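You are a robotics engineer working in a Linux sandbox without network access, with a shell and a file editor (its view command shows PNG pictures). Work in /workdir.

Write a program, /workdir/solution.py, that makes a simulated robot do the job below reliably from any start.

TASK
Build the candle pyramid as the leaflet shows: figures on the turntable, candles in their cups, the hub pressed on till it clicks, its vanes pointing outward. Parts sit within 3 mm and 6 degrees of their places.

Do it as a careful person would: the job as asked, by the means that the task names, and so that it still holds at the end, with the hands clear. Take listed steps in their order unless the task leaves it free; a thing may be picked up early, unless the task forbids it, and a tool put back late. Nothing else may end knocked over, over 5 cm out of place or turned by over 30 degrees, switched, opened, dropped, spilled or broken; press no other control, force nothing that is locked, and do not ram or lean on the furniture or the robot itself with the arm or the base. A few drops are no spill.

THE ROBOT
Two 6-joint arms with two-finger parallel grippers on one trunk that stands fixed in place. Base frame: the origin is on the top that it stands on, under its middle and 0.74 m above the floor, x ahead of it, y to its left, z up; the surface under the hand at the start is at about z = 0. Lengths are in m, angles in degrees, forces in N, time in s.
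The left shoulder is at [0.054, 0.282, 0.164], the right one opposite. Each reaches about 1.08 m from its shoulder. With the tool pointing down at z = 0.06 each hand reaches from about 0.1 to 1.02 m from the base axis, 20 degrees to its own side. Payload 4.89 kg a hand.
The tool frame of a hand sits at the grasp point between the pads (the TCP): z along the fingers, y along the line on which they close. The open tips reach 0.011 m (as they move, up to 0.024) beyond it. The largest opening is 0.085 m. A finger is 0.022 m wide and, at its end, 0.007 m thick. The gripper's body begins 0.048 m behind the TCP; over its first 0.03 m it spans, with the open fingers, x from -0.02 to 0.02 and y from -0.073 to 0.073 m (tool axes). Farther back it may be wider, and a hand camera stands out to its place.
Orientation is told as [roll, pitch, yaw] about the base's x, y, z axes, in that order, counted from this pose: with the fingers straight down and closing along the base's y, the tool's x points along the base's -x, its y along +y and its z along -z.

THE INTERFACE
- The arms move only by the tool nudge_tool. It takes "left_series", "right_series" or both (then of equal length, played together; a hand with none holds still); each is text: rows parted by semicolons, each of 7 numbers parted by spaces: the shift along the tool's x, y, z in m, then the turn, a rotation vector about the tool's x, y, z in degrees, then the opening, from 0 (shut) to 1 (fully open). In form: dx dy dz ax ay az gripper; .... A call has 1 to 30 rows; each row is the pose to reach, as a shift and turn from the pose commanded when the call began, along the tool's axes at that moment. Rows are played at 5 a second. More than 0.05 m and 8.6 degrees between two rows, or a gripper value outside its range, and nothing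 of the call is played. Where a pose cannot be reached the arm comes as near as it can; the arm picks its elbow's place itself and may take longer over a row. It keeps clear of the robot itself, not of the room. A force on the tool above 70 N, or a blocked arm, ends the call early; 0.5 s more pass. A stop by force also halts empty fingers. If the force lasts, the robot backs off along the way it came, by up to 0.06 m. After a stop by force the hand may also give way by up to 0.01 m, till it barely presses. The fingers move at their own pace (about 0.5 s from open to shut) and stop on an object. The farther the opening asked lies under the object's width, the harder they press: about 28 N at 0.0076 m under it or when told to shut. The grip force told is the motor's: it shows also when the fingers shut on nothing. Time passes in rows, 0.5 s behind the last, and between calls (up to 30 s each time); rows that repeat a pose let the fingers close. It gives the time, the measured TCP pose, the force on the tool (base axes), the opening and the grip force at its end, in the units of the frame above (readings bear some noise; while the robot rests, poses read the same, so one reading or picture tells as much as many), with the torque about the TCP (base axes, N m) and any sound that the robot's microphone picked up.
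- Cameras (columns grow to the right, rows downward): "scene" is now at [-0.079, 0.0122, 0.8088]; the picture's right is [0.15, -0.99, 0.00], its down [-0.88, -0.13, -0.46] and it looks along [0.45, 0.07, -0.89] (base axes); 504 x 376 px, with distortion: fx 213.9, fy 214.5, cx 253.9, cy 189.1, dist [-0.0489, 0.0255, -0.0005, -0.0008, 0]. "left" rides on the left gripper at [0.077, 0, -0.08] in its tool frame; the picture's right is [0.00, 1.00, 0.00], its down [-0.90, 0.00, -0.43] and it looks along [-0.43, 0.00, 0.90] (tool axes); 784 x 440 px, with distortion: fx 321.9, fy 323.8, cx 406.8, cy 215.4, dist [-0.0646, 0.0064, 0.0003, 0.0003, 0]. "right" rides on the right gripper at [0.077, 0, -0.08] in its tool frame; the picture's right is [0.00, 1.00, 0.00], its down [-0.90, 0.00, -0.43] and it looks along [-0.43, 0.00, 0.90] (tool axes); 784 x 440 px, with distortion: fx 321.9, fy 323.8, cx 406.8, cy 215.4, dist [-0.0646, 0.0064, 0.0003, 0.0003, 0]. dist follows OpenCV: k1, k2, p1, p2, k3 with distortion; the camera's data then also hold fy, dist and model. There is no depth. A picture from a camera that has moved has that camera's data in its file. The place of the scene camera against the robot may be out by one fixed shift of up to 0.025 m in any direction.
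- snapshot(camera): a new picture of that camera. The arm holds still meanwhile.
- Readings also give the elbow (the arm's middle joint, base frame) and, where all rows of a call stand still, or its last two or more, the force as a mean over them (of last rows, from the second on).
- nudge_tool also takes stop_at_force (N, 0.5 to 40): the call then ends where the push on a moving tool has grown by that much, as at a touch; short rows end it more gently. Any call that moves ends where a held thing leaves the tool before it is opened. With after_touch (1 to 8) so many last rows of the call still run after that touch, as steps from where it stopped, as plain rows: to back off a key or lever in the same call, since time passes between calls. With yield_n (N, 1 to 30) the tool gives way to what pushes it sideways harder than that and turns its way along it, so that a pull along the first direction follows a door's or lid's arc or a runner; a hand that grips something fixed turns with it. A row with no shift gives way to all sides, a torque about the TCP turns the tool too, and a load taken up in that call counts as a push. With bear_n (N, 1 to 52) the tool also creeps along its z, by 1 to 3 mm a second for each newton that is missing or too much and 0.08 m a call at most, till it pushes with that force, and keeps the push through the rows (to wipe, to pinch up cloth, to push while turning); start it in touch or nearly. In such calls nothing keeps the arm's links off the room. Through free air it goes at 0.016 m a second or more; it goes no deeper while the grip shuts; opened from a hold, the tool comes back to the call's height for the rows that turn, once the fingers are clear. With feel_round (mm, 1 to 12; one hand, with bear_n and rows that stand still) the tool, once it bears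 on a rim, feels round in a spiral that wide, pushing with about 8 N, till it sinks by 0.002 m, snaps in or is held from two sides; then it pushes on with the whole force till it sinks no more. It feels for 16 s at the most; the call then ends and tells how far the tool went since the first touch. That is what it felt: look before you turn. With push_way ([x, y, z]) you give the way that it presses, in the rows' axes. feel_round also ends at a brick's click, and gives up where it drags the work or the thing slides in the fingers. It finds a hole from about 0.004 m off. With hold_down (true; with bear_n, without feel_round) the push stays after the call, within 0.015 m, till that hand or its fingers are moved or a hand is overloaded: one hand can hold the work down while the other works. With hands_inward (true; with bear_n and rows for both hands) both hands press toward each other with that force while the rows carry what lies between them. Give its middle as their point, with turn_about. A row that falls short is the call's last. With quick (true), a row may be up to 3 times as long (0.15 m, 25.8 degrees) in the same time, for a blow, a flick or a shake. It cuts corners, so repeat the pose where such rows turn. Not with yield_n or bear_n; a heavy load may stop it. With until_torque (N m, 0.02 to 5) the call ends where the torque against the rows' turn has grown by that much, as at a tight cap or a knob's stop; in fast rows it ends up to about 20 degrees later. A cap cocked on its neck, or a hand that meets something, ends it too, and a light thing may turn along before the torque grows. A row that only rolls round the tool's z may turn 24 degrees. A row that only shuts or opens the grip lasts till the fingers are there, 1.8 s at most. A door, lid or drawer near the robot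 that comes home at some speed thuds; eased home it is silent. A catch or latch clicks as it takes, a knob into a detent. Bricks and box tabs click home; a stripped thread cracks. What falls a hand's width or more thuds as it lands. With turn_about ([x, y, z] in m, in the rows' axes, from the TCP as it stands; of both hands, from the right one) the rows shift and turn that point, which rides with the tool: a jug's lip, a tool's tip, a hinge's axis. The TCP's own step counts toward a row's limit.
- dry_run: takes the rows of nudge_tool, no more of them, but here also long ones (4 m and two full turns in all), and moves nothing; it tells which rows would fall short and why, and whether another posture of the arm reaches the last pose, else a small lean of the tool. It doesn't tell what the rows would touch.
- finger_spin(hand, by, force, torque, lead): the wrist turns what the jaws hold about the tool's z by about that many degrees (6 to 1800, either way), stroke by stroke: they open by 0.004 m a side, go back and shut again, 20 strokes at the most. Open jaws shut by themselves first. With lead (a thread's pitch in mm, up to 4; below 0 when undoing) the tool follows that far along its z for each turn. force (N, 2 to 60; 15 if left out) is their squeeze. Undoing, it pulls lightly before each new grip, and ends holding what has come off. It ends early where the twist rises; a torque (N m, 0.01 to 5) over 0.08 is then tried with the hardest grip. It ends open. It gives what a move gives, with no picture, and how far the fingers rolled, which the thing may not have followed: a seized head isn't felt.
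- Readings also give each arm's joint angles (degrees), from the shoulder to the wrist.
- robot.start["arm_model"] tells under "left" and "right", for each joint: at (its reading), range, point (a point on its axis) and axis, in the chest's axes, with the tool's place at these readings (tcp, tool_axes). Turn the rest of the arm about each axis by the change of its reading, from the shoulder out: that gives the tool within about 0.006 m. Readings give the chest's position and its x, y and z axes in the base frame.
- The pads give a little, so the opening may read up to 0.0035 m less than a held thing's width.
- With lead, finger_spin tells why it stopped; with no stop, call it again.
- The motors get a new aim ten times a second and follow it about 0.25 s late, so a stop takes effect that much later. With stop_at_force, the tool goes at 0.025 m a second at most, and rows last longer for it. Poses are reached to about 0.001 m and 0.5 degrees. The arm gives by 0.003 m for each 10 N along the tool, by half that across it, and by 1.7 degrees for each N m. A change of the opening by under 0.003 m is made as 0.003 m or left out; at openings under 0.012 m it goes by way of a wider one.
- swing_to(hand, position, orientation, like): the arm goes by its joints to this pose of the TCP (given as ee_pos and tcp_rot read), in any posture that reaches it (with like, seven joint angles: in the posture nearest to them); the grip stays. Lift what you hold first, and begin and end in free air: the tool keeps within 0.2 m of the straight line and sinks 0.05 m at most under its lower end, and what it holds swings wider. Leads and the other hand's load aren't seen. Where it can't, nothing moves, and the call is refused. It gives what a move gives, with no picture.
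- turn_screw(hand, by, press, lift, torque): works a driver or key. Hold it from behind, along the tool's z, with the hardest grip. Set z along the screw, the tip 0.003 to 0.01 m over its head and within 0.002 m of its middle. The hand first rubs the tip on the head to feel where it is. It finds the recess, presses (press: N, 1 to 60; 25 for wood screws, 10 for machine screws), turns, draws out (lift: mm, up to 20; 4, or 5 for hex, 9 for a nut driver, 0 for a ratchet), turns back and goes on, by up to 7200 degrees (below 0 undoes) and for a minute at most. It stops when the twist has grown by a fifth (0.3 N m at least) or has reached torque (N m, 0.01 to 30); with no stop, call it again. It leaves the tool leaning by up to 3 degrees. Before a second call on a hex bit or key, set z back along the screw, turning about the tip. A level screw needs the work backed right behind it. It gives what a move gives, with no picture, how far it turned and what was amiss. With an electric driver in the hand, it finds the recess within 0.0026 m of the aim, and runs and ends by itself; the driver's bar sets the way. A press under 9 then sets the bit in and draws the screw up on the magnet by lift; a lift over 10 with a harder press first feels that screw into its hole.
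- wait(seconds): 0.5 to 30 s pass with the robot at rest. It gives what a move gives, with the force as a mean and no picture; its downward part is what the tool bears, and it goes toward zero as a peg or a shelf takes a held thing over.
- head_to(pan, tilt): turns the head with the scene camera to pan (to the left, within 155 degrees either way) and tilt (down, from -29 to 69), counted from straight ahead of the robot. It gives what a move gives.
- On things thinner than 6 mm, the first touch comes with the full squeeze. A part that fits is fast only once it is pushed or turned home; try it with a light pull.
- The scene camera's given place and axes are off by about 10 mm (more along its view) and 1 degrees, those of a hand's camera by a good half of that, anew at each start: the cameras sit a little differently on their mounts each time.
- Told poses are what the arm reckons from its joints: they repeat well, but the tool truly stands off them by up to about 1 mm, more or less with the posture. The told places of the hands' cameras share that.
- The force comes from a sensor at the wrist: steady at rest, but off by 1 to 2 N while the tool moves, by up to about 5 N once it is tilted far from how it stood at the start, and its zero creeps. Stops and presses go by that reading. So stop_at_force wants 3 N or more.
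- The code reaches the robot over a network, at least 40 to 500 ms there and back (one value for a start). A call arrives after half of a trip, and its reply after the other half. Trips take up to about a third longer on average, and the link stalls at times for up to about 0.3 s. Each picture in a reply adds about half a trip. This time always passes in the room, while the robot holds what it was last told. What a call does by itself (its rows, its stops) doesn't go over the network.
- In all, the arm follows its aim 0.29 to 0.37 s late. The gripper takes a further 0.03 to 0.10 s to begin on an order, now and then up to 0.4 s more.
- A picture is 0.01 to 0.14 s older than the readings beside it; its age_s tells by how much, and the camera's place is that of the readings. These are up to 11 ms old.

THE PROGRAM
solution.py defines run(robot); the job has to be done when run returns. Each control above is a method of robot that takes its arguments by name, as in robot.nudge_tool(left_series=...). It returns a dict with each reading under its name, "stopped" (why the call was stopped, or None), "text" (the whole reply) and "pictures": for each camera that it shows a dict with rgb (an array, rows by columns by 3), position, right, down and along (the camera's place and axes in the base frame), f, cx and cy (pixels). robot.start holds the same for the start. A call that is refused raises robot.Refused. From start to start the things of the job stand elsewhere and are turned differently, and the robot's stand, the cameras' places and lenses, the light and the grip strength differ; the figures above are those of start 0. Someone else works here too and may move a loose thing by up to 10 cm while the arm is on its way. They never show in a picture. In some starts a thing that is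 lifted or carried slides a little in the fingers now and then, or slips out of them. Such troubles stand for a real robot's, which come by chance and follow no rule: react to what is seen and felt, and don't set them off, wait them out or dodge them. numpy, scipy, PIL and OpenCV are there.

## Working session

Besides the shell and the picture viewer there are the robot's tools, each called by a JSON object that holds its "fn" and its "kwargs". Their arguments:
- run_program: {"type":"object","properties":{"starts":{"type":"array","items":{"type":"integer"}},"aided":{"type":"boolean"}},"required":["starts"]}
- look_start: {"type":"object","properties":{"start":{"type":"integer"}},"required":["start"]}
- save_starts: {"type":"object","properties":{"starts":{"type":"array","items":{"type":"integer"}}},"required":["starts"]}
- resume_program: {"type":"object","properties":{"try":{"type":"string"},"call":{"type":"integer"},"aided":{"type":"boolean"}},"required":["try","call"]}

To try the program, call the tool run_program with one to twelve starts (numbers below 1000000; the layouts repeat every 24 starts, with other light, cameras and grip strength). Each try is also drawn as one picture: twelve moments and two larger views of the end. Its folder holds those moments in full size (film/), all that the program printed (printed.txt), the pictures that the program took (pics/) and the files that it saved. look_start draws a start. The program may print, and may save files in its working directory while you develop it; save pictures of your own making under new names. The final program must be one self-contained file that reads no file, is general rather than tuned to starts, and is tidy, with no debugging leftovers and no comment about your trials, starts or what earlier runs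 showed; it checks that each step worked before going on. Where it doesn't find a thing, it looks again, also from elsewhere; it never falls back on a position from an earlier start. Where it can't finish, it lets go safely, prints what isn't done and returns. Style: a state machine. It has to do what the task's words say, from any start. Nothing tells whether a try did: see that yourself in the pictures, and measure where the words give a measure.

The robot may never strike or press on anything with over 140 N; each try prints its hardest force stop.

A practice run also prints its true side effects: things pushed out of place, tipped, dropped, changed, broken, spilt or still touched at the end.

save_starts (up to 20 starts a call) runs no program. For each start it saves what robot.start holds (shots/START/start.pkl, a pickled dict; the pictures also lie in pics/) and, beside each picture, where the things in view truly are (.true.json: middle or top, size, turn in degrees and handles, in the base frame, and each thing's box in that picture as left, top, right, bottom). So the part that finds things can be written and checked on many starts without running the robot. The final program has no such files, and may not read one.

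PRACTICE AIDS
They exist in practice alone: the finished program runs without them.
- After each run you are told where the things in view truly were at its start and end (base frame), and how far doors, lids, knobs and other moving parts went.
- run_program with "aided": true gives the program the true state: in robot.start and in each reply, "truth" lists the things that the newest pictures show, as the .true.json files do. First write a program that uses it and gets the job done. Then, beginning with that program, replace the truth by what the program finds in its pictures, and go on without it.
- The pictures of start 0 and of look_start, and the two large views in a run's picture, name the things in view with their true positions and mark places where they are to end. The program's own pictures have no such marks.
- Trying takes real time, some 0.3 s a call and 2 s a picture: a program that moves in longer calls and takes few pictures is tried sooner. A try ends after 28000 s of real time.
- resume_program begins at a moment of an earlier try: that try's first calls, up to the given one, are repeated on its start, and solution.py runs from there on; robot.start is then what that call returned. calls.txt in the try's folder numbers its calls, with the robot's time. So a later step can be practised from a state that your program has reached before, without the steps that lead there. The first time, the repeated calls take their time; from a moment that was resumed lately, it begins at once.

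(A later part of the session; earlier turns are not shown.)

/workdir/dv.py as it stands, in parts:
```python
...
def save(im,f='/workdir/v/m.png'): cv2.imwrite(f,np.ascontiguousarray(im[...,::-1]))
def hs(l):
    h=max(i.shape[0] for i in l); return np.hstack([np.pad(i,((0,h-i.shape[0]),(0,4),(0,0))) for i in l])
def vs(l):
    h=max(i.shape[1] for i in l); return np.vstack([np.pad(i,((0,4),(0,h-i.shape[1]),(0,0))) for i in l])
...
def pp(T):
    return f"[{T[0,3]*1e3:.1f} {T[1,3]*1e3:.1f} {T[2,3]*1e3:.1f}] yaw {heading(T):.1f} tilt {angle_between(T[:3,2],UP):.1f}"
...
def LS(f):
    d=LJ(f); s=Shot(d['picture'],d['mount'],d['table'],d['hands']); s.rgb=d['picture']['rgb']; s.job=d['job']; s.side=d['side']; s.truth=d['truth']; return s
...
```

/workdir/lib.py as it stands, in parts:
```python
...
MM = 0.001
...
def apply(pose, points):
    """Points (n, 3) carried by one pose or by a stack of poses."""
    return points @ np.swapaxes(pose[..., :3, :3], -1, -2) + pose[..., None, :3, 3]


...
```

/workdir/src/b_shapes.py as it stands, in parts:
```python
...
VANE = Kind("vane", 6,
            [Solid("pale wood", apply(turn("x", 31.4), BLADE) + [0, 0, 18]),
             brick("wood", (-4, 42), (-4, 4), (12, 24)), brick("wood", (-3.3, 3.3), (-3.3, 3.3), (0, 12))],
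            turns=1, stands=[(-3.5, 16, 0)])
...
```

```bash
cd /workdir && cat src/j_job.py
```

```text
# ---------------------------------------------------------------- the job

MOST_SETBACKS, MOST_USES = 8, 3
TOUCH, NUDGE, HARDEST = 4, 10, 40
OVER_RIM, SEATED, POST_TENON = 0.003, 0.0015, 0.016
FEELERS = np.array([(0, 0), (0, 0), (0, 0.8), (0, -0.8), (0.8, 0), (-0.8, 0)]) * MM


class State(enum.Enum):
    SURVEY = enum.auto()
    CHOOSE = enum.auto()
    SEEK = enum.auto()
    APPROACH = enum.auto()
    GRIP = enum.auto()
    CARRY = enum.auto()
    LINE_UP = enum.auto()
    ENTER = enum.auto()
    BACK_OUT = enum.auto()
    THREAD = enum.auto()
    INSERT = enum.auto()
    RELEASE = enum.auto()
    PRESS = enum.auto()
    CHECK = enum.auto()
    RECOVER = enum.auto()
    INSPECT = enum.auto()
    PUT_BACK = enum.auto()
    FINISH = enum.auto()
    DONE = enum.auto()


class Job:
    """The state machine. Each state has the method of its name, which returns the next state."""

    def __init__(self, robot):
        self.robot, self.cell, self.steps = robot, Cell(robot), leaflet_steps()
        self.state = State.SURVEY
        self.step = self.part = self.grasp = self.origin = self.rim = self.entry = None
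        self.last_seen = np.r_[SURE_TABLE.mean(0), 0.0]
        self.misses = 0
        self.setbacks = collections.Counter()

    def advance(self):
        try:
            self.state = getattr(self, self.state.name.lower())()
        except (Setback, self.robot.Refused) as setback:
            print(f"{self.state.name}: {setback}")
            self.setbacks[self.step] += 1
            onward = State.RECOVER if self.setbacks[self.step] < MOST_SETBACKS else State.PUT_BACK
            self.state = {State.PUT_BACK: State.FINISH, State.FINISH: State.DONE}.get(self.state, onward)

    @property
    def arm(self):
        return self.grasp.arm

    @property
    def holding(self):
        return any(self.cell.load(arm) for arm in self.cell.arms)

    def survey(self):
        self.cell.survey()
        return State.CHOOSE

    def choose(self):
        self.step = next((step for step in self.steps if not step.part), None)
        if not self.step:
            return State.INSPECT
        return State.SEEK if self.cell.missing(PARTS) else State.APPROACH

    def seek(self):
        self.cell.seek(PARTS, self.last_seen * [1, 1, 0])
        return State.APPROACH if self.cell.loose(self.step.kind) else State.FINISH

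    def approach(self):
        cell = self.cell
        for arm in cell.arms:
            cell.park(arm)
        for self.part in self.most_urgent_first():
            for self.grasp in itertools.islice(self.step.grasps(cell, self.part, self.setbacks[self.step] // 2), 10):
                tool = self.part.pose @ self.grasp.tool
                self.arm.open_to(self.grasp.opening)
                if cell.travel(self.arm, shifted(tool, self.grasp.way, STANDOFF), BARE, lambda goal: [tool]):
                    return State.GRIP
        raise Setback(f"there is no way to take the {self.step.kind.name}")

    def grip(self):
        cell, arm, part = self.cell, self.arm, self.part
        self.last_seen = part.middle
        for ahead in ((STANDOFF, 0.0), (0.0,)):
            seen = settle(part, [cell.look(arm)], cell.things, doubt(4, 0.3, 1, 5), (8, 5, 3, 1.5))
            if seen < 0.8 * part.kind.convincing:
                cell.forget(part)
                raise Setback(f"the {part.kind.name} is not where it was")
            if not arm.slide(*shifted(part.pose @ self.grasp.tool, self.grasp.way, *ahead)):
                cell.forget(part)
                raise Setback("the fingers met something")
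        arm.open_to(0.0)
        if not 0.6 * self.grasp.width < arm.width < self.grasp.width + 0.004:
            cell.forget(part)
            raise Setback(f"the fingers shut to {arm.width / MM:.1f} mm")
        self.origin, arm.heard = part.pose, ""
        part.attach(arm)
        if not arm.slide(*raised(arm.aim, LIFT)):
            raise Setback(f"the {part.kind.name} does not come away")
        return State.CARRY

    def carry(self):
        cell, arm, step = self.cell, self.arm, self.step
        self.grasp.uses += 1
        cell.park(cell.other(arm))
        room, height = cell.room(arm), step.depth + HOVER
        tools = [self.tool_for(step.seat(cell) @ spin) for spin in spins(step.kind.turns or 24)]
        costs = [step.placing_cost(room, tool, self.grasp.width) for tool in tools]
        goals = [raised(tools[index], height)[0] for index in np.argsort(costs) if costs[index] < np.inf]
        if not cell.travel(arm, goals, BARE, lambda goal: raised(goal, -height)):
            raise Setback("there is no way to the seat")
        if not cell.watch(arm, self.part, step.seat(cell), step.working_poses(*raised(arm.pose, -height))):
            raise Setback("there is no place to watch from")
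        self.misses, self.rim = 0, step.depth
        return State.LINE_UP

    def line_up(self):
        """Brings the part to just over the rim. The last bit is made by a tilt, which the arm does more finely."""
        arm, tilts = self.arm, self.part.kind is not CROSSBAR
        for near in np.linspace(0.8 if tilts else 0.45, 1.3, 7) * MM:
            self.measure(may_have_slid=True)
            goal = self.over_seat(self.rim) @ shift(*FEELERS[self.misses], OVER_RIM)
            miss = difference(self.part.pose, goal)
            if length(miss[:2]) < near and abs(miss[2]) < 1.5 * MM and length(miss[3:]) < near * (40 if tilts else 20):
                lever = self.part.pose[:3, 3] - arm.pose[:3, 3]
                tilt = np.cross(lever, miss[:3] * [1, 1, 0]) / (lever @ lever) * tilts
                self.entry = motion(np.r_[0, 0, 0, tilt], arm.aim[:3, 3]) @ arm.aim
                return State.ENTER
            if not arm.slide(*raised(self.tool_for(goal), max(0.0, -miss[2]), 0.0), force=TOUCH):
                break
        raise Setback(f"the {self.part.kind.name} does not line up")

    def enter(self):
        """Lowers the part past the rim. A crossbar that is caught at one end tips in the fingers unfelt."""
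        if not self.arm.slide(*raised(self.entry, 0.0, -2 * OVER_RIM), pace=MM, force=TOUCH):
            return State.BACK_OUT
        if self.part.kind is not CROSSBAR:
            return State.INSERT
        if self.rim > POST_TENON:
            return State.THREAD
        self.measure()
        return State.INSERT if angle_between(self.part.pose[:3, 2], UP) < 1.5 else State.BACK_OUT

    def back_out(self):
        self.arm.slide(self.entry)
        self.misses += 1
        if self.misses == len(FEELERS):
            raise Setback(f"the {self.part.kind.name} does not go in")
        return State.LINE_UP

    def thread(self):
        """Slides the crossbar down the axle to just over the posts."""
        if not self.arm.slide(self.tool_for(self.over_seat(POST_TENON + OVER_RIM)), pace=2 * MM, force=TOUCH):
            return State.BACK_OUT
        self.misses, self.rim = 0, POST_TENON
        return State.LINE_UP

    def insert(self):
        arm, slack = self.arm, SEATED * (2 if self.step.push else 1)
        arm.slide(self.tool_for(self.over_seat(-0.003)), pace=MM, force=TOUCH)
        if self.height() > slack:
            arm.slide(*raised(arm.aim, -self.height() - 0.005), pace=MM, force=NUDGE)
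        self.measure()
        return State.RELEASE if self.height() < slack else State.BACK_OUT

    def release(self):
        arm = self.arm
        self.part.attach(None)
        arm.open_to(arm.width + RELEASE_SPARE)
        arm.slide(*backed_off(arm.aim, STANDOFF))
        return State.PRESS if self.step.push else State.CHECK

    def press(self):
        """Presses on the middle of the part with the tips of the shut fingers, until it clicks."""
        arm = self.arm
        self.measure()
        top = point(self.part.pose, self.part.kind.corners.max(0) * UP)
        tools = [tool_pose(top + (finger_tip(0) + 10) * MM * UP, heading(arm.pose) + yaw) for yaw in (180, 135, 225, 0)]
        arm.open_to(0.0)
        if not self.step.is_seated(self.cell, self.part) or not self.cell.travel(arm, tools, BARE):
            raise Setback(f"the {self.part.kind.name} cannot be pressed as it sits")
        above = arm.aim
        for force in (self.step.push, HARDEST):
            arm.slide(*raised(above, -0.012 - force * 0.4 * MM), pace=MM, force=force)
            arm.slide(above, force=HARDEST)
            if "snap" in arm.heard or "click" in arm.heard:
                arm.slide(*raised(above, 0.04))
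                return State.CHECK
        raise Setback(f"the {self.part.kind.name} does not click")

    def check(self):
        self.measure()
        if not self.step.is_seated(self.cell, self.part):
            raise Setback(f"the {self.part.kind.name} does not sit right")
        self.part.attach(self.cell.all(self.step.host)[0])
        self.step.part, self.part.rest = self.part, self.step.rest
        return State.CHOOSE

    def recover(self):
        cell = self.cell
        if self.holding:
            self.arm.open_to(0.0)
            if self.arm.width < 0.003:
                print(f"The {self.part.kind.name} has slipped out.")
                self.last_seen = self.part.middle
                cell.forget(self.part)
        for arm in cell.arms:
            cell.withdraw(arm)
        return State.SURVEY if cell.floor else State.INSPECT

    def inspect(self):
        """Looks over all that is built, and opens the steps again whose parts are not in their places."""
        cell = self.cell
        cell.review()
        for step in self.steps:
            if step.part and not (step.part in cell.things and step.is_seated(cell, step.part)):
                print(f"The {step.kind.name} is no longer in its place.")
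                step.part.attach(None)
                step.part = None
        due = next((step for step in self.steps if not step.part), None)
        if self.holding:
            return State.CARRY if due is self.step and self.grasp.uses < MOST_USES else State.PUT_BACK
        return State.CHOOSE if due else State.FINISH

    def put_back(self):
        """Sets a held part down where it was taken from."""
        if self.holding:
            arm, tool = self.arm, self.tool_for(self.origin)
            self.cell.withdraw(arm)
            self.cell.park(self.cell.other(arm))
            self.cell.travel(arm, raised(tool, 0.04, 0.08, 0.15), BARE)
            arm.slide(*raised(arm.aim, (tool - arm.aim)[2, 3] - 0.003), force=TOUCH)
            self.part.attach(None)
            self.cell.withdraw(arm)
        return State.CHOOSE if self.setbacks[self.step] < MOST_SETBACKS else State.FINISH

    def finish(self):
        left = [step.kind.name for step in self.steps if not step.part]
        print(f"Not in place: {', '.join(left)}." if left else "The pyramid is built.")
        for arm in self.cell.arms:
            self.cell.withdraw(arm)
            self.cell.park(arm)
        return State.DONE

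    # What the states share.

    def most_urgent_first(self):
        """The parts that suit the step, led by the one that would be hardest to take as the last of them."""
        parts = self.cell.loose(self.step.kind)
        *sooner, last = [step for step in self.steps if step.kind is self.step.kind and not step.part]
        later = copy.copy(self.cell)
        later.things = [thing for thing in later.things if thing not in parts]
        later.things += [Thing(step.kind, step.seat(later)) for step in sooner]
        if sooner:
            parts.sort(key=lambda part: -next((grasp.cost for grasp in last.grasps(later, part, 0)), np.inf))
        return parts

    def measure(self, may_have_slid=False):
        """Fits the part and all that is built to a picture from each hand."""
        cell, part = self.cell, self.part
        shots = [cell.look(arm) for arm in cell.arms]
        for gone in cell.track(shots, [part]):
            raise Setback(f"the {gone.kind.name} is not where it was")
        if may_have_slid:
            find_slid(part, self.arm.pose, shots, cell.things)
        if agreement(part, shots, cell.things) < 0.6 * part.kind.convincing:
            raise Setback(f"the {part.kind.name} is not where it should be")

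    def tool_for(self, pose):
        return pose @ inverse(self.part.local)

    def height(self):
        return (self.part.pose - self.step.seat(self.cell))[2, 3]

    def over_seat(self, height):
        return self.step.seat_for(self.cell, self.part) @ shift(z=height)


def run(robot):
    job = Job(robot)
    while job.state is not State.DONE:
        job.advance()
```

```bash
cd /workdir && cat harness.py dev.sh build.sh dv.py lg.sh sub.py pt.sh plan_test.py inv.py; nproc; free -g; df -h . | tail -1; ls runs
```

```text
"""dev wrapper: logs, pickles shots and the job's state"""
import pickle,io,time,glob,os,sys,traceback,json
import numpy as np
np.set_printoptions(suppress=True)
def pp(T):
    return f"[{T[0,3]*1e3:.1f} {T[1,3]*1e3:.1f} {T[2,3]*1e3:.1f}] yaw {np.degrees(np.arctan2(T[1,0],T[0,0])):.1f} tilt {np.degrees(np.arccos(np.clip(abs(T[2,2]),0,1))):.1f}"
def kinds(G): return {v.name:v for v in G.values() if isinstance(v,G['Kind'])}
def dumps(obj,G):
    K=kinds(G); HK={id(k):(w,i) for w in range(86) for i,k in enumerate(G['hand_kinds'](w))}
    class P(pickle.Pickler):
        def persistent_id(s,o):
            if isinstance(o,G['Kind']): return ('hand',)+HK[id(o)] if id(o) in HK else ('kind',o.name)
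            if isinstance(o,Proxy): return ('robot',)
            if isinstance(o,G['State']): return ('state',o.name)
            if isinstance(o,type) and G.get(o.__name__) is o and o.__module__==G['Kind'].__module__: return ('class',o.__name__)
    b=io.BytesIO(); P(b).dump(obj); return b.getvalue()
def load(f,G,robot=None):
    K=kinds(G)
    class U(pickle.Unpickler):
        def persistent_load(s,p):
            return {'hand':lambda:G['hand_kinds'](p[1])[p[2]],'kind':lambda:K[p[1]],'robot':lambda:robot,'state':lambda:G['State'][p[1]],'class':lambda:G[p[1]]}[p[0]]()
    return U(open(f,'rb')).load()
class Proxy:
    def __init__(s,r,log): s.r=r; s.start=r.start; s.Refused=r.Refused; s.n=0; s.log=log; s.truth=None
    def __getattr__(s,name):
        def call(**kw):
            t=time.time(); r=getattr(s.r,name)(**kw); s.n+=1; s.last=r
            if name=='nudge_tool':
                side='left' if 'left_series' in kw else 'right'
                extra={k:v for k,v in r.items() if not k.startswith(('left_','right_','chest','head','left j','right j','stopped in')) and k not in('t','text','stopped','pictures','truth')}
                s.log(f"    #{s.n} {side[0]} {kw[side+'_series'].count(';')+1}r",{k:v for k,v in kw.items() if 'series' not in k} or '',f"t{r['t']}",r[side+'_ee_pos'],'F',r[side+'_contact_force'],'w',r[side+'_grip_width'],(r['stopped'] or '')[:110],extra or '',f'({time.time()-t:.1f}s)')
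            if name=='dry_run' and 'short' in r['text']: s.log(f'    #{s.n} dry',r['text'][:200])
            return r
        return call
def upgrade(job,G):
    for s,n in zip(job.steps,G['leaflet_steps']()):
        s.__dict__.update({k:v for k,v in n.__dict__.items() if k!='part'})
        if s.part: s.part.rest=s.rest
    if job.grasp and not hasattr(job.grasp,'uses'): job.grasp.uses=0
    if not hasattr(job,'rim'): job.rim=job.step and job.step.depth
def drive(robot,G,resume=None,stop=None):
    f=open('log.txt','w'); t0=time.time()
    def log(*a): print(*a,file=f,flush=True)
    P=Proxy(robot,log); G['print']=lambda *a:(log('PRINT',*a),print(*a)); G['_log']=log
    if resume: job=load(resume,G,P); P.n=int(os.path.basename(resume).split('_')[1])
    else: job=G['Job'](P)
    upgrade(job,G)
    os.makedirs('d',exist_ok=True)
    look=G['Cell'].look
    def look2(cell,arm):
        aim=arm.aim; s=look(cell,arm); s.n=P.n
        open(f'shot_{P.n:04d}.pkl','wb').write(dumps(dict(picture=P.last['pictures'][arm.side],mount=arm.mount,table=arm.table,hands=s.hands,job=job,side=arm.side,truth=P.last.get('truth')),G))
        log(f'    #{P.n} look {arm.side[0]}',pp(arm.pose),'off aim',np.round((arm.pose-aim)[:3,3]*1e3,1)); return s
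    G['Cell'].look=look2
    agree=G['agreement']
    def agree2(thing,shots,others,**k):
        a=agree(thing,shots,others,**k); who=[sys._getframe(i).f_code.co_name for i in (1,2,3)]
        if not {'search','calibrate','best_agreeing','find_spin'}&set(who) and not (k and a>0.6): log(f'      agree {thing.kind.name} {a:.2f}',pp(thing.pose))
        return a
    G['agreement']=agree2
    measure=G['Job'].measure
    def measure2(job,*a,**k):
        old=job.part.local; measure(job,*a,**k); seat=job.step.seat_for(job.cell,job.part); d=G['difference'](seat,job.part.pose); h=G['difference'](old,job.part.local)
        log('      off seat',np.round(d[:3]*1e3,2),np.round(np.degrees(d[3:]),1),'change',np.round(h[:3]*1e3,1),np.round(np.degrees(h[3:]),1)); return seat
    G['Job'].measure=measure2
    for arm in job.cell.arms: arm.reply={k:v for k,v in arm.reply.items() if k not in('pictures','arm_model')}
    try:
        while job.state.name!='DONE':
            open(f'job_{P.n:04d}_{job.state.name}.pkl','wb').write(dumps(job,G))
            log(f'{job.state.name} #{P.n} {job.step.kind.name if job.step else ""} real {time.time()-t0:.0f} cpu {time.process_time():.0f}')
            if stop and stop(job): break
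            job.advance()
    except Exception:
        log(traceback.format_exc()); print(traceback.format_exc()[-900:])
    print('done',sum(bool(s.part) for s in job.steps),'calls',P.n,f'real {time.time()-t0:.0f} cpu {time.process_time():.0f}')
#!/bin/bash
# dev.sh [resume-pickle] [stop-expression]
cd /workdir; ./build.sh; ./build.sh solution.py
R=None; [ -n "$1" ] && R="'/workdir/$1'"
cat >> solution.py <<F


def run(robot):
    import sys; sys.path.insert(0,'/workdir')
    import harness; harness.drive(robot,globals(),$R,lambda job:${2:-False})
F
#!/bin/bash
cd /workdir
cat src/[a-z]_*.py > ${1:-lib.py}
import pickle,glob,time,sys
from lib import *
import lib
np.set_printoptions(suppress=True,precision=4,linewidth=200)
def mount0(side):
    x=np.load('/workdir/cal0.npy'); m=x[:6] if side=='left' else x[6:12]
    return motion(m,np.zeros(3))
def raw(f):
    d=pickle.load(open(f,'rb')); side=list(d['pictures'])[0]; return d,side,d['pictures'][side]
_T={}
def ld(f,mount=None,table=None):
    d,side,p=raw(f)
    if mount is None: mount=mount0(side)
    if table is None:
        if side not in _T: _T[side]=table_tint(raw(sorted(glob.glob(f'/workdir/runs/005_start0/base_{side}*.pkl'))[0])[2]['rgb'])
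        table=_T[side]
    s=Shot(p,mount,table,[]); s.rgb=p['rgb']; s.d=d; s.side=side; return s
def save(im,f='/workdir/v/m.png'): cv2.imwrite(f,np.ascontiguousarray(im[...,::-1]))
def hs(l):
    h=max(i.shape[0] for i in l); return np.hstack([np.pad(i,((0,h-i.shape[0]),(0,4),(0,0))) for i in l])
def vs(l):
    h=max(i.shape[1] for i in l); return np.vstack([np.pad(i,((0,4),(0,h-i.shape[1]),(0,0))) for i in l])
def overlay(shot,things,others=(),scale=3,box=None,pad=15,found=True,size=None):
    E=[Edges(shot,t,others,2) for t in things]
    P=[shot.project(apply(e.thing.pose,e.points)) for e in E]
    A=np.concatenate(P+[np.zeros((0,2))])
    if box is None: box=[*np.maximum(A.min(0)-pad,0).astype(int),*np.minimum(A.max(0)+pad,shot.size).astype(int)] if len(A) else [0,0,*shot.size]
    if size: scale=min(size[0]/(box[2]-box[0]),size[1]/(box[3]-box[1]))
    rgb=getattr(shot,'rgb',None)
    if rgb is None: rgb=shot.image.clip(0,255).astype(np.uint8)
    im=cv2.resize(rgb[box[1]:box[3],box[0]:box[2]],None,fx=scale,fy=scale,interpolation=cv2.INTER_CUBIC)
    f=lambda p:tuple(int(round(v)) for v in (p-box[:2]+0.5)*scale-0.5)
    for e,p in zip(E,P):
        for a,b,w,g in zip(p,e.found,e.weights,e.agreement):
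            cv2.circle(im,f(a),1 if scale>2 else 0,(0,255,255) if g>0.5 else (255,0,255),-1)
    return np.ascontiguousarray(im[::-1,::-1])
def pp(T):
    return f"[{T[0,3]*1e3:.1f} {T[1,3]*1e3:.1f} {T[2,3]*1e3:.1f}] yaw {heading(T):.1f} tilt {angle_between(T[:3,2],UP):.1f}"
def ortho(s,o,ax,ay,w,h,res,step=0.01):
    X,Y=np.meshgrid(np.arange(-w,w,res),np.arange(h[1],h[0],-res))
    uv=s.project(np.array(o)+X[...,None]*np.array(ax)+Y[...,None]*np.array(ay))
    im=sample(s.rgb,uv).copy(); ov=im.copy()
    for k in np.arange(-int(w/step),int(w/step)+1):
        u=int(round((k*step+w)/res)); cv2.line(ov,(u,0),(u,9999),(0,255,255),1); cv2.putText(im,str(int(round(k*step*1000))),(u+1,10),0,0.33,(255,255,0))
    for k in np.arange(int(h[0]/step),int(h[1]/step)+1):
        v=int(round((h[1]-k*step)/res)); cv2.line(ov,(0,v),(9999,v),(0,255,255),1); cv2.putText(im,str(int(round(k*step*1000))),(1,v-1),0,0.33,(255,255,0))
    return cv2.addWeighted(im,0.85,ov,0.15,0)
import harness
def LJ(f): return harness.load(glob.glob(f)[0],vars(lib))
def LS(f):
    d=LJ(f); s=Shot(d['picture'],d['mount'],d['table'],d['hands']); s.rgb=d['picture']['rgb']; s.job=d['job']; s.side=d['side']; s.truth=d['truth']; return s
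def byname(job): 
    for t in job.cell.things: print(t.kind.name,pp(t.pose))
def survey_shots(run):
    job=LJ(f'runs/{run}*/job_*CHOOSE.pkl') if 0 else harness.load(sorted(glob.glob(f'runs/{run}/job_*CHOOSE.pkl'))[0],vars(lib))
    n=sorted(glob.glob(f'runs/{run}/job_*CHOOSE.pkl'))[0].split('_')[-2]
    S=[LS(f) for f in sorted(glob.glob(f'runs/{run}/shot_*.pkl')) if f[-8:-4]<=n]
    for s in S: s.pose=s.told@job.cell.arms[s.side=='left'].mount
    return job,S
def pairs(run):
    """(job after, two shots) for every two-view measurement"""
    fs=sorted(glob.glob(f'runs/{run}*/shot_*.pkl')); N=[int(f[-8:-4]) for f in fs]
    for i in range(len(fs)-1):
        if N[i+1]==N[i]+1: yield N[i],fs[i],fs[i+1]
def pair(run,n,fit=True):
    S=[LS(f'runs/{run}*/shot_{k:04d}.pkl') for k in (n,n+1)]; j=S[1].job; c=j.cell
    harness.upgrade(j,vars(lib))
    if fit: c.track(S,[j.part])
    return j,S
def zoom(s,things,others,at,r,size=380):
    c=s.project(at); r=int(r/length(s.local(at))*322); box=[max(0,int(c[0])-r),max(0,int(c[1])-r),min(784,int(c[0])+r),min(440,int(c[1])+r)]
    return overlay(s,things,others,box=box,size=(size,size))
#!/bin/bash
# lg.sh run from to  : compact log between call numbers
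awk -v a=$2 -v b=$3 'match($0,/#[0-9]+/){n=substr($0,RSTART+1,RLENGTH-1)+0} n>=a&&n<=b' runs/$1*/log.txt | grep -v "${4:-look [lr]\|agree base}" | sed "s/{'stop_at_force': \([0-9]*\)}/f\1/; s/stopped in row \([0-9]*\) ([a-z]* hand): the force on the tool changed[^{]*/FSTOP \1 /; s/([0-9.]*s)//; s/^ *//" | cut -c1-200
def sub(f,a,b):
    f='/workdir/src/'+[x for x in __import__('os').listdir('/workdir/src') if x.startswith(f+'_')][0] if len(f)==1 else f
    s=open(f).read(); assert s.count(a)==1,(f,a,s.count(a)); open(f,'w').write(s.replace(a,b))
#!/bin/bash
export OMP_NUM_THREADS=1
echo ${@:-$(seq 0 23)} | tr ' ' '\n' | xargs -P 2 -n 1 python plan_test.py > v/o1.txt 2>&1
if [ -n "$WHY" ]; then sed 's/np.float64(\(-\?0\.[0-9][0-9]\?[0-9]\?\)[0-9]*)/\1/g' v/o1.txt | cut -c1-330; else python -c "
for l in open('v/o1.txt'):
    p=l.strip().split(' | '); print(p[0][:40],'|',' | '.join(x for x in p[1:] if 'FAIL' in x or float(x.split()[2][1:])>3.5))"; fi
from dv import *
import harness
K=harness.kinds(vars(lib))
class Fake:
    def __init__(s,st): s.start=pickle.load(open(f'shots/{st%24}/start.pkl','rb'))
rows=[0]
import os; WHY=os.environ.get('WHY')
def play(self,poses,**o):
    self.aim=self.pose=poses[-1]; rows[0]+=len(poses); self.reply=dict(self.reply); self.reply[self.side+'_grip_width']=self.opening or getattr(self,'held',0); return True
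Arm.play=play; Arm.can_play=lambda s,p:True
def test(st,W,area,verbose=True):
    job=Job(Fake(st)); c=job.cell; c.things=[Thing(K[n],p) for n,p in W]; c.area=area; c.floor=0
    for a in c.arms: a.aim=a.pose=tool_pose(np.array([0.48,-0.24,0.58])*a.linkage.mirror)
    out=[]; T=time.time()
    for step in job.steps:
        job.step=step; t=time.time(); rows[0]=0
        try:
            job.approach(); t1=time.time()-t; a=job.arm; a.aim=a.pose=job.part.pose@job.grasp.tool; a.held=job.grasp.width; a.open_to(0); job.part.attach(a); a.aim=a.pose=shift(z=LIFT)@a.pose
            job.carry(); w=c.other(a); eye=(w.pose@CAMERA_IN_TOOL)[:3,3]; d=eye-step.seat(c)[:3,3]
            lean=np.degrees(np.arcsin(job.grasp.tool[2,0]))
            out.append(f"{step.kind.name[:4]} {a.side[0]} c{job.grasp.cost:.1f} z{job.grasp.tool[2,3]*1e3:.0f} l{lean:.0f} y{heading(a.pose):.0f} w{length(d)*100:.0f}/{(heading(w.pose)-heading(a.pose))%360:.0f}/{angle_between(d,UP):.0f} {t1:.0f}+{time.time()-t-t1:.0f}s")
            a.aim=a.pose=job.tool_for(step.seat_for(c,job.part)); job.part.attach(c.all(step.host)[0]); a.open_to(a.width+RELEASE_SPARE); a.aim=a.pose=backed_off(a.pose,STANDOFF)[0]
        except Setback as e:
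            out.append(f'{step.kind.name} FAIL {e} {time.time()-t:.0f}s')
            if WHY:
                import why; print(st,step.kind.name,e)
                if job.holding:
                    a=job.arm; room=c.room(a); print('   now',a.side,pp(a.pose),why.why(c,a,room,[a.pose],a.width,c.bodies(a)[3:]),[round(d,2) for d,_ in room.ways_out(a.pose,c.bodies(a))],[why.why(c,a,room,raised(a.pose,h),a.width,c.bodies(a)[3:]) for h in (.05,.1,.18,.26)])
                    tools=[job.tool_for(step.seat(c)@s) for s in spins(step.kind.turns or 24)]
                    for tl in sorted(tools,key=lambda tl:step.placing_cost(room,tl,a.width))[:2]:
                        g=raised(tl,step.depth+HOVER)[0]; print('   goal',pp(g),step.placing_cost(room,tl,a.width),why.why(c,a,room,[g],a.width,c.bodies(a)[3:]),[round(d,2) for d,_ in room.ways_out(g,c.bodies(a))],[why.why(c,a,room,raised(g,h),a.width,c.bodies(a)[3:]) for h in (.05,.1,.18,.26)])
                else:
                    for p in c.loose(step.kind)[:1]: why.table(c,step,p)
                return
            loose=sorted([x for x in c.all(step.kind) if not isinstance(x.host,Thing)],key=lambda x:not x.host)
            if not loose: loose=[Thing(step.kind,shift())]; c.things+=loose
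            job.part=loose[0]; job.part.attach(c.all(step.host)[0]); job.part.pose=step.seat(c)
            for a in c.arms: a.aim=a.pose=tool_pose(np.array([0.48,-0.24,0.58])*a.linkage.mirror)
        step.part=job.part
    print(st,f'{time.time()-T:.0f}s',' | '.join(o for o in out if verbose or 'FAIL' in o),flush=True)
if __name__=='__main__':
    for st in map(int,sys.argv[1:]):
        test(st,*pickle.load(open(f'v/world{st}.pkl','rb')))
from dv import *
import resource
def shots_of(run,n=14):
    S=[LS(f) for f in sorted(glob.glob(f'runs/{run}/shot_*'))[:n]]
    for s in S: s.pose=s.told
    V=[v for v in ([s for s in S if s.side==side] for side in ('right','left')) if v]
    return S,calibrate(V,SURE_TABLE)
NAMES={'pyramid base':BASE,'turntable':TURNTABLE,'turned fir':FIR,'snowman':SNOWMAN,'turned post':POST,'small candle':CANDLE,'crossbar':CROSSBAR,'fan vane':VANE,'fan hub':HUB}
def truth_of(S): return {(NAMES.get(t['name']),tuple(t['centre'])) for s in S for t in s.truth or [] if 'centre' in t}
if __name__=='__main__':
  for run in sys.argv[1:]:
    t0=time.time(); S,B=shots_of(run); c=Cell.__new__(Cell); W=c.things=[B]; A=c.area=table_area(S); o=[]
    for _ in range(2): c.take_stock((LEAFLET,*PARTS),S,False); refine_mounts([v for v in ([s for s in S if s.side==x] for x in ('right','left')) if v],W)
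    c.note_holders(); c.take_stock([BLOCK],S,False)
    for K in (LEAFLET,*PARTS,BLOCK):
        F=c.all(K); o.append(f"{K.name[:6]} {min([agreement(f,S,W) for f in F]+[1]):.2f}"+' MISSING'*(len(F)<K.count))
    print(run,f'{time.time()-t0:.0f}s',resource.getrusage(0).ru_maxrss//1000,'MB','|'.join(o),flush=True)
    if not c.missing((LEAFLET,*PARTS)): pickle.dump(([(w.kind.name,w.pose) for w in W],A),open(f"v/world{int(run.split('start')[1])%24}.pkl",'wb'))
2
               total        used        free      shared  buff/cache   available
Mem:               3           0           3           0           0           3
Swap:              0           0           0
/dev/vda        252G  9.2G   72G  12% /
003_start0
004_start0
005_start0
006_start0
007_start0
008_start0
009_start0
010_start13
010_start14
010_start20
010_start5
010_start7
010_start9
011_start13
012_start13
013_start13
014_start13
015_start13
016_start13
017_start13
018_start13
019_start13
020_start25
020_start27
020_start29
020_start30
020_start31
020_start32
020_start33
020_start34
020_start35
021_start24
021_start26
021_start28
021_start36
021_start37
021_start38
021_start39
021_start40
022_start41
022_start42
022_start43
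022_start44
022_start45
022_start46
022_start47
023_start0
024_start0
025_start48
025_start49
025_start53
025_start54
025_start55
025_start68
026_start53
027_start55
028_start72
028_start73
028_start74
028_start75
028_start76
028_start77
028_start78
028_start80
028_start81
028_start82
```

```bash
cd /workdir && export OMP_NUM_THREADS=1 && ./build.sh && cat > t.py <<'E'
from dv import *
print(pp(VANE.stands[0]), apply(VANE.stands[0],np.array([[18,0,18],[18,0,12],[18,0,24],[42,0,12]])*MM))
ims=[]
for run,n in (('028_start72',483),('028_start74',622),('028_start76',745),('028_start82',869)):
    f=glob.glob(f'runs/{run}/shot_{n:04d}.pkl')
    if not f: print('no',run,n); continue
    s=LS(f[0]); ims.append(s.rgb[::-1,::-1])
save(vs([hs(ims[:2]),hs(ims[2:])]))
E
python t.py; ./lg.sh 028_start72 440 530 | head -120
```

```text
[0.0 0.0 17.8] yaw 0.0 tilt 16.4 [[0.0223 0.0011 0.0301]
 [0.0206 0.0007 0.0244]
 [0.0239 0.0015 0.0359]
 [0.0437 0.0007 0.0178]]
agree vane 0.74 [286.6 60.8 216.8] yaw 70.2 tilt 0.6
off seat [ 0.26  1.51 -0.59] [-0.1 -0.5  0.4] change [-0.1  0.5  1. ] [ 0.  -0.3  0. ]
RELEASE #441 vane real 1181 cpu 127
#442 r 5r  t1060.7 [0.2889, 0.0689, 0.2563] F [0.0, 0.3, -0.1] w 0.0161   
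#443 r 16r f8 t1065.0 [0.2746, 0.0356, 0.3161] F [-0.6, 1.0, -0.7] w 0.0161   
CHECK #443 vane real 1189 cpu 127
agree vane 0.85 [286.8 60.2 217.6] yaw 69.9 tilt 3.7
off seat [-0.18  0.08  0.25] [-3.4  1.1  0.2] change [ 0.1 -0.6  0.8] [-3.2  1.6 -0.3]
CHOOSE #445 vane real 1194 cpu 129
APPROACH #445 vane real 1194 cpu 129
#447 r 19r  t1073.5 [0.4471, -0.3495, 0.5806] F [0.1, -0.1, -0.8] w 0.0161   
#449 l 30r  t1081.1 [0.4485, 0.3507, 0.5806] F [1.1, 0.0, -0.3] w 0.0851   
#450 r 5r  t1089.2 [0.4471, -0.3494, 0.5806] F [0.3, -0.1, -0.7] w 0.0299   
#452 r 24r  t1095.7 [0.2247, -0.2841, 0.1008] F [-0.1, 1.5, -1.3] w 0.0299   
GRIP #452 vane real 1219 cpu 135
agree vane 0.86 [153.8 -253.3 17.3] yaw -28.0 tilt 14.5
#454 r 18r f8 t1101.1 [0.1851, -0.2672, 0.0459] F [0.2, 1.2, -0.3] w 0.0299   
agree vane 0.79 [154.0 -253.2 17.2] yaw -28.0 tilt 14.3
#456 r 3r f8 t1103.5 [0.1841, -0.2669, 0.0462] F [0.1, 1.0, -0.9] w 0.0299   
#457 r 5r  t1105.8 [0.1842, -0.2668, 0.0464] F [0.3, 2.2, 0.2] w 0.0079   
#458 r 9r f8 t1108.6 [0.184, -0.2674, 0.0754] F [-0.4, 1.1, -2.0] w 0.0079   
CARRY #458 vane real 1233 cpu 136
#460 r 24r  t1115.2 [0.2637, 0.0046, 0.291] F [-0.2, 0.4, -0.7] w 0.0079   
#462 l 30r  t1123.7 [0.3964, -0.0048, 0.3337] F [0.5, 3.8, -1.4] w 0.0851   
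LINE_UP #462 vane real 1248 cpu 137
agree vane 0.77 [272.7 29.1 254.3] yaw -109.8 tilt 2.4
off seat [-2.31  1.66 36.93] [ 2.2 -0.9 -0.1] change [-1.2  0.2  0.5] [ 0.1 -2.5 -0. ]
#465 r 8r f4 t1128.9 [0.2669, 0.0045, 0.2698] F [-0.2, 0.2, -0.7] w 0.0079   
agree vane 0.77 [275.0 27.6 232.0] yaw -109.8 tilt 0.4
off seat [ 0.12  0.01 14.82] [-0.2  0.3  0.1] change [ 0.   0.2 -0.2] [-0.1  0.1 -0. ]
ENTER #467 vane real 1261 cpu 140
#468 r 10r f4 t1134.5 [0.2669, 0.0046, 0.2641] F [-0.2, 0.8, -0.3] w 0.0079   
INSERT #468 vane real 1265 cpu 140
#469 r 15r f4 t1138.1 [0.2673, 0.0047, 0.2553] F [-0.6, 0.7, 0.3] w 0.0079 FSTOP 13 
agree vane 0.78 [275.5 27.8 217.6] yaw -109.7 tilt 0.4
off seat [0.39 0.07 0.44] [-0.3 -0.7 -0.1] change [-0.  -0.1  0.2] [ 0.2  0.  -0.1]
RELEASE #471 vane real 1275 cpu 141
#472 r 5r  t1143.0 [0.2673, 0.0047, 0.2553] F [-0.4, 0.7, -0.2] w 0.0161   
#473 r 17r f8 t1147.5 [0.2586, -0.0183, 0.3208] F [0.0, 0.0, -1.1] w 0.0161   
CHECK #473 vane real 1282 cpu 141
agree vane 0.86 [275.2 27.8 218.1] yaw -110.0 tilt 3.7
off seat [0.22 0.33 0.77] [ 3.2 -1.6 -0.3] change [-0.3  0.   0.5] [ 3.4 -1.1 -0.2]
CHOOSE #475 vane real 1286 cpu 142
APPROACH #475 vane real 1286 cpu 142
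#477 r 22r  t1156.2 [0.4486, -0.3504, 0.58] F [-0.1, -0.6, -2.0] w 0.0161   
#479 l 30r  t1163.9 [0.4487, 0.3506, 0.5801] F [1.5, -0.1, 0.2] w 0.0851   
#480 r 5r  t1166.8 [0.4488, -0.3504, 0.58] F [-0.2, -0.5, -1.8] w 0.0299   
#482 r 18r  t1172.3 [0.2647, -0.162, 0.1126] F [0.3, 0.6, -1.3] w 0.0299   
GRIP #482 vane real 1305 cpu 144
agree vane 0.18 [210.7 -143.3 17.4] yaw -27.4 tilt 16.5
PRINT GRIP: the vane is not where it was
RECOVER #483 vane real 1306 cpu 144
INSPECT #483 vane real 1306 cpu 144
#485 r 18r  t1178.4 [0.4504, -0.3498, 0.5796] F [0.1, 0.0, -0.8] w 0.0299   
#486 r 5r  t1180.9 [0.4504, -0.3497, 0.5796] F [0.1, 0.0, -0.8] w 0.0851   
#488 r 16r  t1185.8 [0.2119, -0.076, 0.3039] F [0.2, 0.1, -0.6] w 0.0851   
#491 r 14r  t1191.2 [0.3782, -0.0528, 0.3043] F [-0.6, 0.4, -0.8] w 0.0851   
#494 r 22r  t1197.9 [0.4495, -0.3489, 0.5801] F [0.3, -0.3, -1.8] w 0.0851   
#496 l 14r  t1202.5 [0.2104, 0.165, 0.3038] F [2.0, 0.7, 1.2] w 0.0851   
#499 l 14r  t1207.6 [0.3784, 0.1419, 0.3041] F [0.9, 1.4, 0.2] w 0.0851   
CHOOSE #500 vane real 1342 cpu 148
SEEK #500 vane real 1342 cpu 148
#502 l 22r  t1216.6 [0.4495, 0.3493, 0.5807] F [1.3, 0.1, 0.5] w 0.0851   
#504 r 14r  t1221.1 [0.2666, -0.1658, 0.2561] F [-0.2, 0.1, -1.1] w 0.0851   
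#507 r 18r  t1227.3 [0.283, -0.2383, 0.245] F [0.5, 0.1, -1.3] w 0.0851   
APPROACH #508 vane real 1360 cpu 149
#510 r 18r  t1233.6 [0.449, -0.3499, 0.5802] F [-0.1, 0.0, -1.3] w 0.0851   
#511 r 5r  t1237.2 [0.449, -0.3499, 0.5802] F [0.1, -0.1, -1.3] w 0.0304   
#513 r 18r  t1242.6 [0.2707, -0.1607, 0.1122] F [0.0, 0.6, -1.6] w 0.0304   
GRIP #513 vane real 1372 cpu 151
agree vane 0.43 [217.2 -129.1 17.8] yaw -37.2 tilt 15.6
PRINT GRIP: the vane is not where it was
RECOVER #514 vane real 1373 cpu 151
INSPECT #514 vane real 1373 cpu 151
#516 r 18r  t1248.6 [0.4522, -0.3478, 0.5798] F [0.2, -0.4, -1.4] w 0.0304   
#517 r 5r  t1251.1 [0.4523, -0.3477, 0.5797] F [0.4, -0.6, -1.2] w 0.0851   
#519 r 16r  t1256.0 [0.2122, -0.0756, 0.3039] F [0.1, -0.6, -0.3] w 0.0851   
#522 r 14r  t1261.2 [0.3788, -0.0527, 0.3041] F [-0.3, 0.4, -1.5] w 0.0851   
#525 r 22r  t1268.1 [0.4505, -0.3489, 0.5808] F [0.3, -0.4, -1.8] w 0.0851   
#527 l 14r  t1272.6 [0.2113, 0.1653, 0.3037] F [1.7, 0.0, 1.0] w 0.0851   
#530 l 14r  t1278.0 [0.3787, 0.1424, 0.304] F [0.6, 1.5, 0.6] w 0.0851   
```

View /workdir/v/m.png

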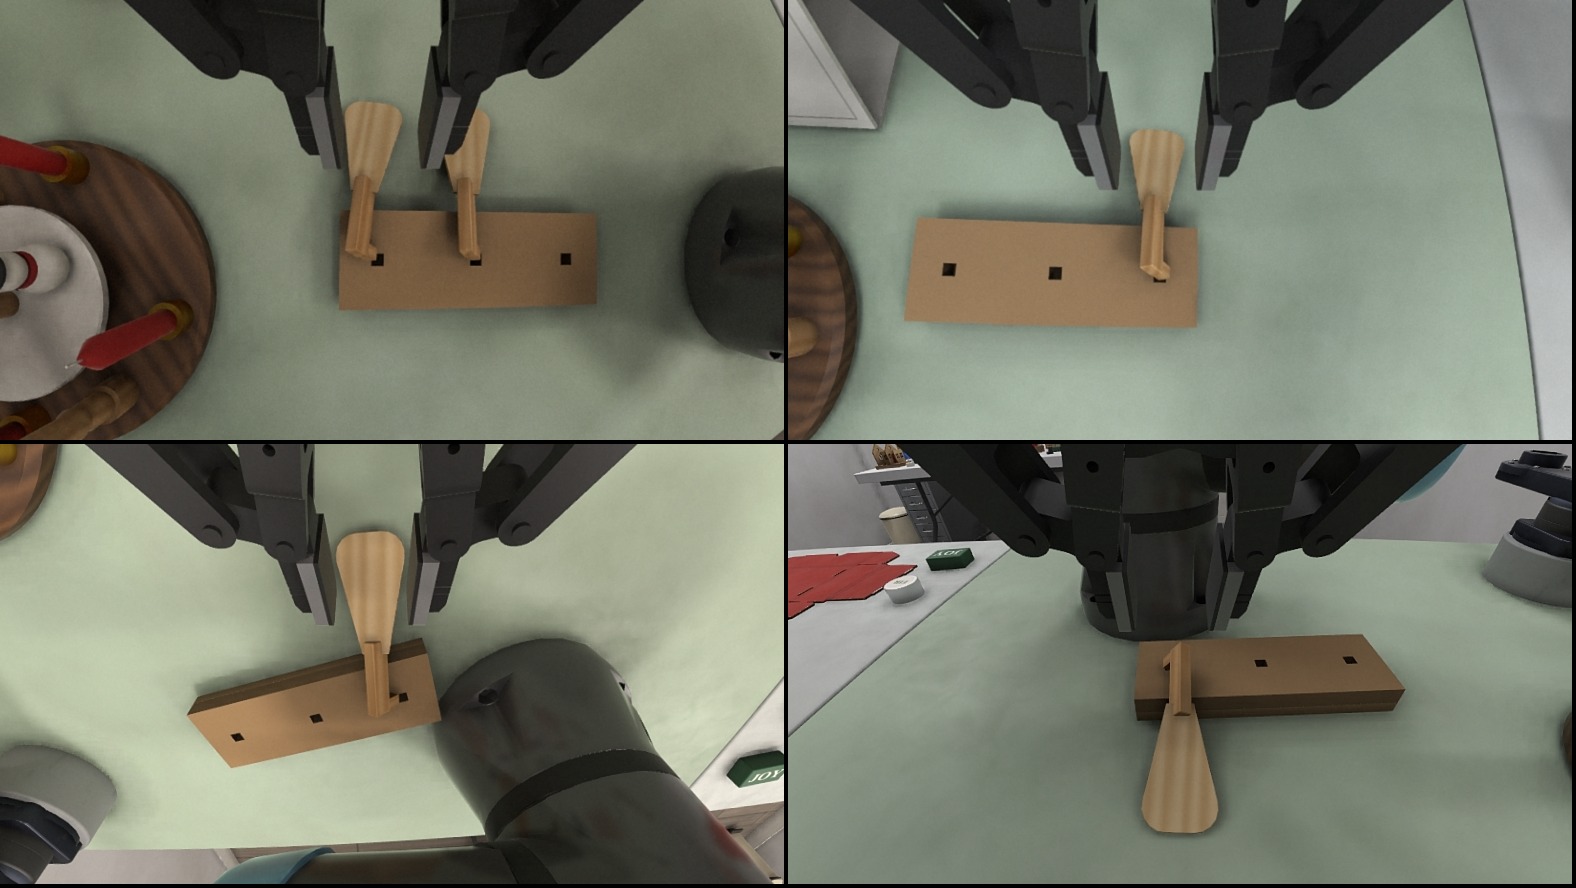

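```bash
cd /workdir && export OMP_NUM_THREADS=1 && cat sl.py && python sl.py $(ls runs | grep '^02[58]') | cut -c1-170; cat why.py
```

```text
import re,sys,glob,numpy as np
for run in sorted(sum([glob.glob(f'runs/{a}*') for a in sys.argv[1:]],[])):
    out=[];st=''
    for l in open(run+'/log.txt'):
        if l[0]!=' ' and not l.startswith('PRINT'): st=l.split()
        m=re.search(r'change \[(.*)\] \[(.*)\]',l)
        if m and st[0]!='CHECK' and st[0]!='PRESS':
            a,b=(np.array(x.split(),float) for x in m.groups())
            if np.abs(a).max()>2 or np.abs(b).max()>3.5: out.append(f'{st[0][:3]}{st[1]} {st[2][:4]} {a} {b}')
    print(run[5:],len(out)); print(*['   '+o for o in out[:12]],sep='\n')
025_start48 4
   INS#283 cros [ 0.5  0.1 -0.3] [ 0.1  4.6 -0.2]
   LIN#642 post [-2.2  0.3 -1.7] [ 0.2 -1.8  1.1]
   LIN#1090 post [-3.2 -0.1 -0.2] [ 0.2 -2.1  0.2]
   INS#1182 cros [ 0.7 -0.  -0.3] [ 0.   4.7 -0. ]
025_start49 4
   INS#298 cros [ 0.6  0.  -0.1] [-0.7  5.   0.1]
   INS#359 cros [ 0.6  0.3 -0.4] [-0.3  4.9  0.1]
   LIN#550 post [-0.1 -0.4 -2.8] [ 0.4 -0.8  0.8]
   LIN#726 post [ 0.5  0.2 -3. ] [ 0.1  0.  -0.8]
025_start53 7
   LIN#66 turn [-0.   0.2  0.1] [ 1.  -0.6  3.6]
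   INS#251 cros [ 0.   0.  -0.8] [ 0.4 -4.5  0.2]
   INS#268 cros [-0.5 -0.1 -0.2] [ 0.4 -5.1  0.1]
   INS#285 cros [-0.6  0.1 -0.5] [ 0.4 -5.2  0.1]
   INS#308 cros [-0.3  0.  -0.7] [ 0.4 -5.6  0.1]
   INS#334 cros [-0.5 -0.1 -0.3] [ 0.8 -5.2  0.4]
   INS#351 cros [-0.2 -0.  -0.3] [ 0.2 -5.   0.1]
025_start54 3
   LIN#156 post [ 0.9 -0.2  3.1] [-0.1 -0.4 -0.2]
   LIN#234 cros [0.  0.  2.6] [-0.3 -0.  -0. ]
   INS#320 cros [ 0.5 -0.1 -0.5] [-0.   5.1 -0. ]
025_start55 2
   INS#238 cros [ 0.6  0.2 -0.1] [-0.1  4.7  0.2]
   INS#284 cros [ 0.7  0.1 -0.3] [0.5 5.  0. ]
025_start68 0

028_start72 3
   LIN#129 fir [-0.3 -1.  -1.7] [ 5.1 -0.3 -0.7]
   LIN#225 cros [-0.4  0.6  4.5] [-0.4 -0.4  0.1]
   LIN#617 vane [-2.9  0.7 -4.3] [ 0.  -6.5 -0.1]
028_start73 3
   INS#396 cand [14.1  0.3 20.8] [0.3 2.7 1.4]
   LIN#437 cand [-10.9   1.3 -15. ] [-0.1 -0.9 -0.1]
   LIN#468 hub [-0.5  2.  -0. ] [-3.7 -0.1  0.5]
028_start74 0

028_start75 6
   LIN#139 fir [-1.   2.7 -1.4] [-6.1 -2.3  2.8]
   LIN#239 cros [0.8 1.3 1.4] [-9.  -0.6  0.3]
   LIN#239 cros [-0.1 -0.9 -1.1] [ 8.2 -0.  -0.2]
   LIN#575 vane [-1.1 -0.2 -3.7] [-0.7 -5.8 -0.2]
   LIN#637 vane [-1.6  1.  -0.6] [-0.9 -5.7 -0.2]
   LIN#733 vane [-0.9  0.6 -2.2] [-1.3  4.1 -0.1]
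028_start76 13
   LIN#98 snow [ 1.6 -0.6 -3.3] [ 4.9  1.7 -2.1]
   LIN#258 cros [0.8 1.7 0.5] [-6.3 -0.4  0.1]
   LIN#258 cros [-0.1 -1.3 -0.5] [ 6.1  0.1 -0. ]
   INS#311 cand [11.3  0.3 20.1] [-0.6  3.2  0.5]
   LIN#350 cand [-10.5   0.2 -13.7] [ 1.  -0.7  0.4]
   INS#388 cand [ -6.8   0.4 -13.3] [-2.1  4.6  0.7]
   LIN#392 cand [11.7 -0.  21.5] [ 1.2 -3.9 -0.5]
   LIN#392 cand [ 2.2 -0.1  3.2] [2.2 0.6 3.6]
   LIN#392 cand [1.4 0.4 2.4] [ 0.5 -0.3  1.5]
   LIN#392 cand [ 8.4 -0.4 10.6] [1.7 3.  1.9]
   LIN#392 cand [-2.6 -0.3  1.1] [-0.9 -3.7 -2.3]
   LIN#547 vane [ 2.2 -0.4  0.9] [-0.8  0.6  0.7]
028_start77 3
   LIN#143 fir [-1.3 -1.6 -1.7] [ 6.3 -0.9 -2.9]
   LIN#177 post [1.2 0.2 3.2] [ 0.2 -0.1  0.8]
   LIN#240 cros [ 0.8 -0.1  3.7] [-0.5 -0.3  0.1]
028_start78 0

028_start80 2
   LIN#130 fir [-1.8  1.3 -1.5] [-6.  -0.   4.7]
   LIN#161 post [-3.3  0.6  0.9] [-1.1 -1.2 -2.4]
028_start81 7
   LIN#87 turn [ 0.4  0.4 -0.4] [ 2.4 -0.5  9.4]
   LIN#242 post [ 4.7 -0.1 -1.3] [-0.5  1.3 -2.3]
   LIN#310 cros [ 0.2 -0.9  1.8] [ 8.9 -0.7 -0.4]
   LIN#310 cros [ 0.3  1.2 -1.1] [-8.7  0.   0.1]
   INS#454 cand [10.2 -1.4 22.6] [ 1.7 -4.4 -1.1]
   LIN#531 cand [-2.5 -0.2 -0.8] [-0.4 -0.2 -0. ]
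   LIN#531 cand [-2.7  0.3 -3.2] [-0.9 -2.1 -0.4]
028_start82 5
   LIN#67 turn [-0.7  0.2  6.4] [-1.6 -3.3 -1.6]
   LIN#229 turn [ 1.7 -0.1  2.1] [-0.  -0.1 -0. ]
   LIN#328 turn [-0.   1.6 15.8] [-1.3 -2.1 -0.5]
   LIN#414 fir [-0.7  1.  -0.2] [-4.4 -0.1  1.1]
   LIN#562 cand [-0.2 -0.2  3. ] [0.3 0.4 0.5]
from dv import *
LN=[f'{l}-{w}' for l in ('shoulder','upper','elbow','fore','wr1','wr2') for w in ('things','wall')]+[f'{h}~{l}' for l in ('foot','shoulder','upper','elbow') for h in ('hand','wrist')]+['wrist-floor']
def why(cell,arm,room,poses,width,extra=()):
    poses=np.array(poses); ang,ok=room.linkage.joints(poses)
    if not ok.all():
        bad=((ang<room.linkage.limits[:,0])|(ang>room.linkage.limits[:,1])).any(0); return -1,'reach'+''.join(map(str,np.where(bad)[0]))
    G=(room.link_gaps(poses)+room.allowance).min(1); R=[(G.min(),LN[G.argmin()])]
    for (kind,local,w),n in zip([(k,np.eye(4),w) for k,w in zip(hand_kinds(round(width/MM)),(6,2,2))]+list(extra),('pads','links','palm','load')):
        for i,p in enumerate(poses):
            g=room.gap(kind,p@local); R.append((w*g,n,i,kind,p@local))
    r=min(R,key=lambda r:r[0])
    if len(r)>2 and r[0]<AMPLE:
        kind,p=r[3:]; C=apply(p,kind.corners); o=[(C[:,2].min(),'floor'),(room.wall_gaps(C).min(),'wall')]
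        for t in cell.things+[Thing(PROP,l.pose) for l in cell.all(LEAFLET)]:
            if t.host is arm or t is getattr(room,'without',None): continue
            o.append((min(s.distance(apply(inverse(p)@t.pose,t.kind.skin)).min() for s in kind.solids),t.kind.name))
        m=min(o); nm=m[1] if m[0]<r[0]/{'pads':6,'load':1}.get(r[1],2)+1e-4 else 'robot'
        return r[0],f'{r[1]}{r[2]}/{nm[:7]}'
    return r[:2]
def table(cell,step,part):
    print('  ',part.kind.name,pp(part.pose),'seat',pp(step.seat(cell)))
    turns=spins({VANE:1,CROSSBAR:2}.get(part.kind,24))
    for arm in cell.arms:
        room=cell.room(arm,without=part); room.without=part
        for (at,width,depth,_) in GRIPS[part.kind]:
          for back in range(1+(part.kind is VANE)):
            o=[]
            for lean in LEANS[::2]:
                tool=tool_pose(np.array(at)*MM,180*back,lean)@shift(z=(depth-finger_tip(width))*MM)
                if min(s.distance(apply(inverse(tool),part.kind.skin)).min() for s in PALM.solids)<TIGHT: continue
                a=max(why(cell,arm,room,backed_off(part.pose@s@tool,0,.03,STANDOFF)+raised(part.pose@s@tool,.04),width*MM+PICK_SPARES[1]) for s in turns)
                b=max(why(cell,arm,room,step.working_poses(step.seat(cell)@s@tool),width*MM+RELEASE_SPARE) for s in turns)
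                f=lambda a:f'{a[0]*1e3:.0f}' if a[0]>=TIGHT else f'{max(a[0]*1e3,-99):.0f}{a[1]}'
                o.append(f'{lean}: {f(a)} > {f(b)}')
            print('    ',arm.side[0],at,'b'*back,' | '.join(o))
```

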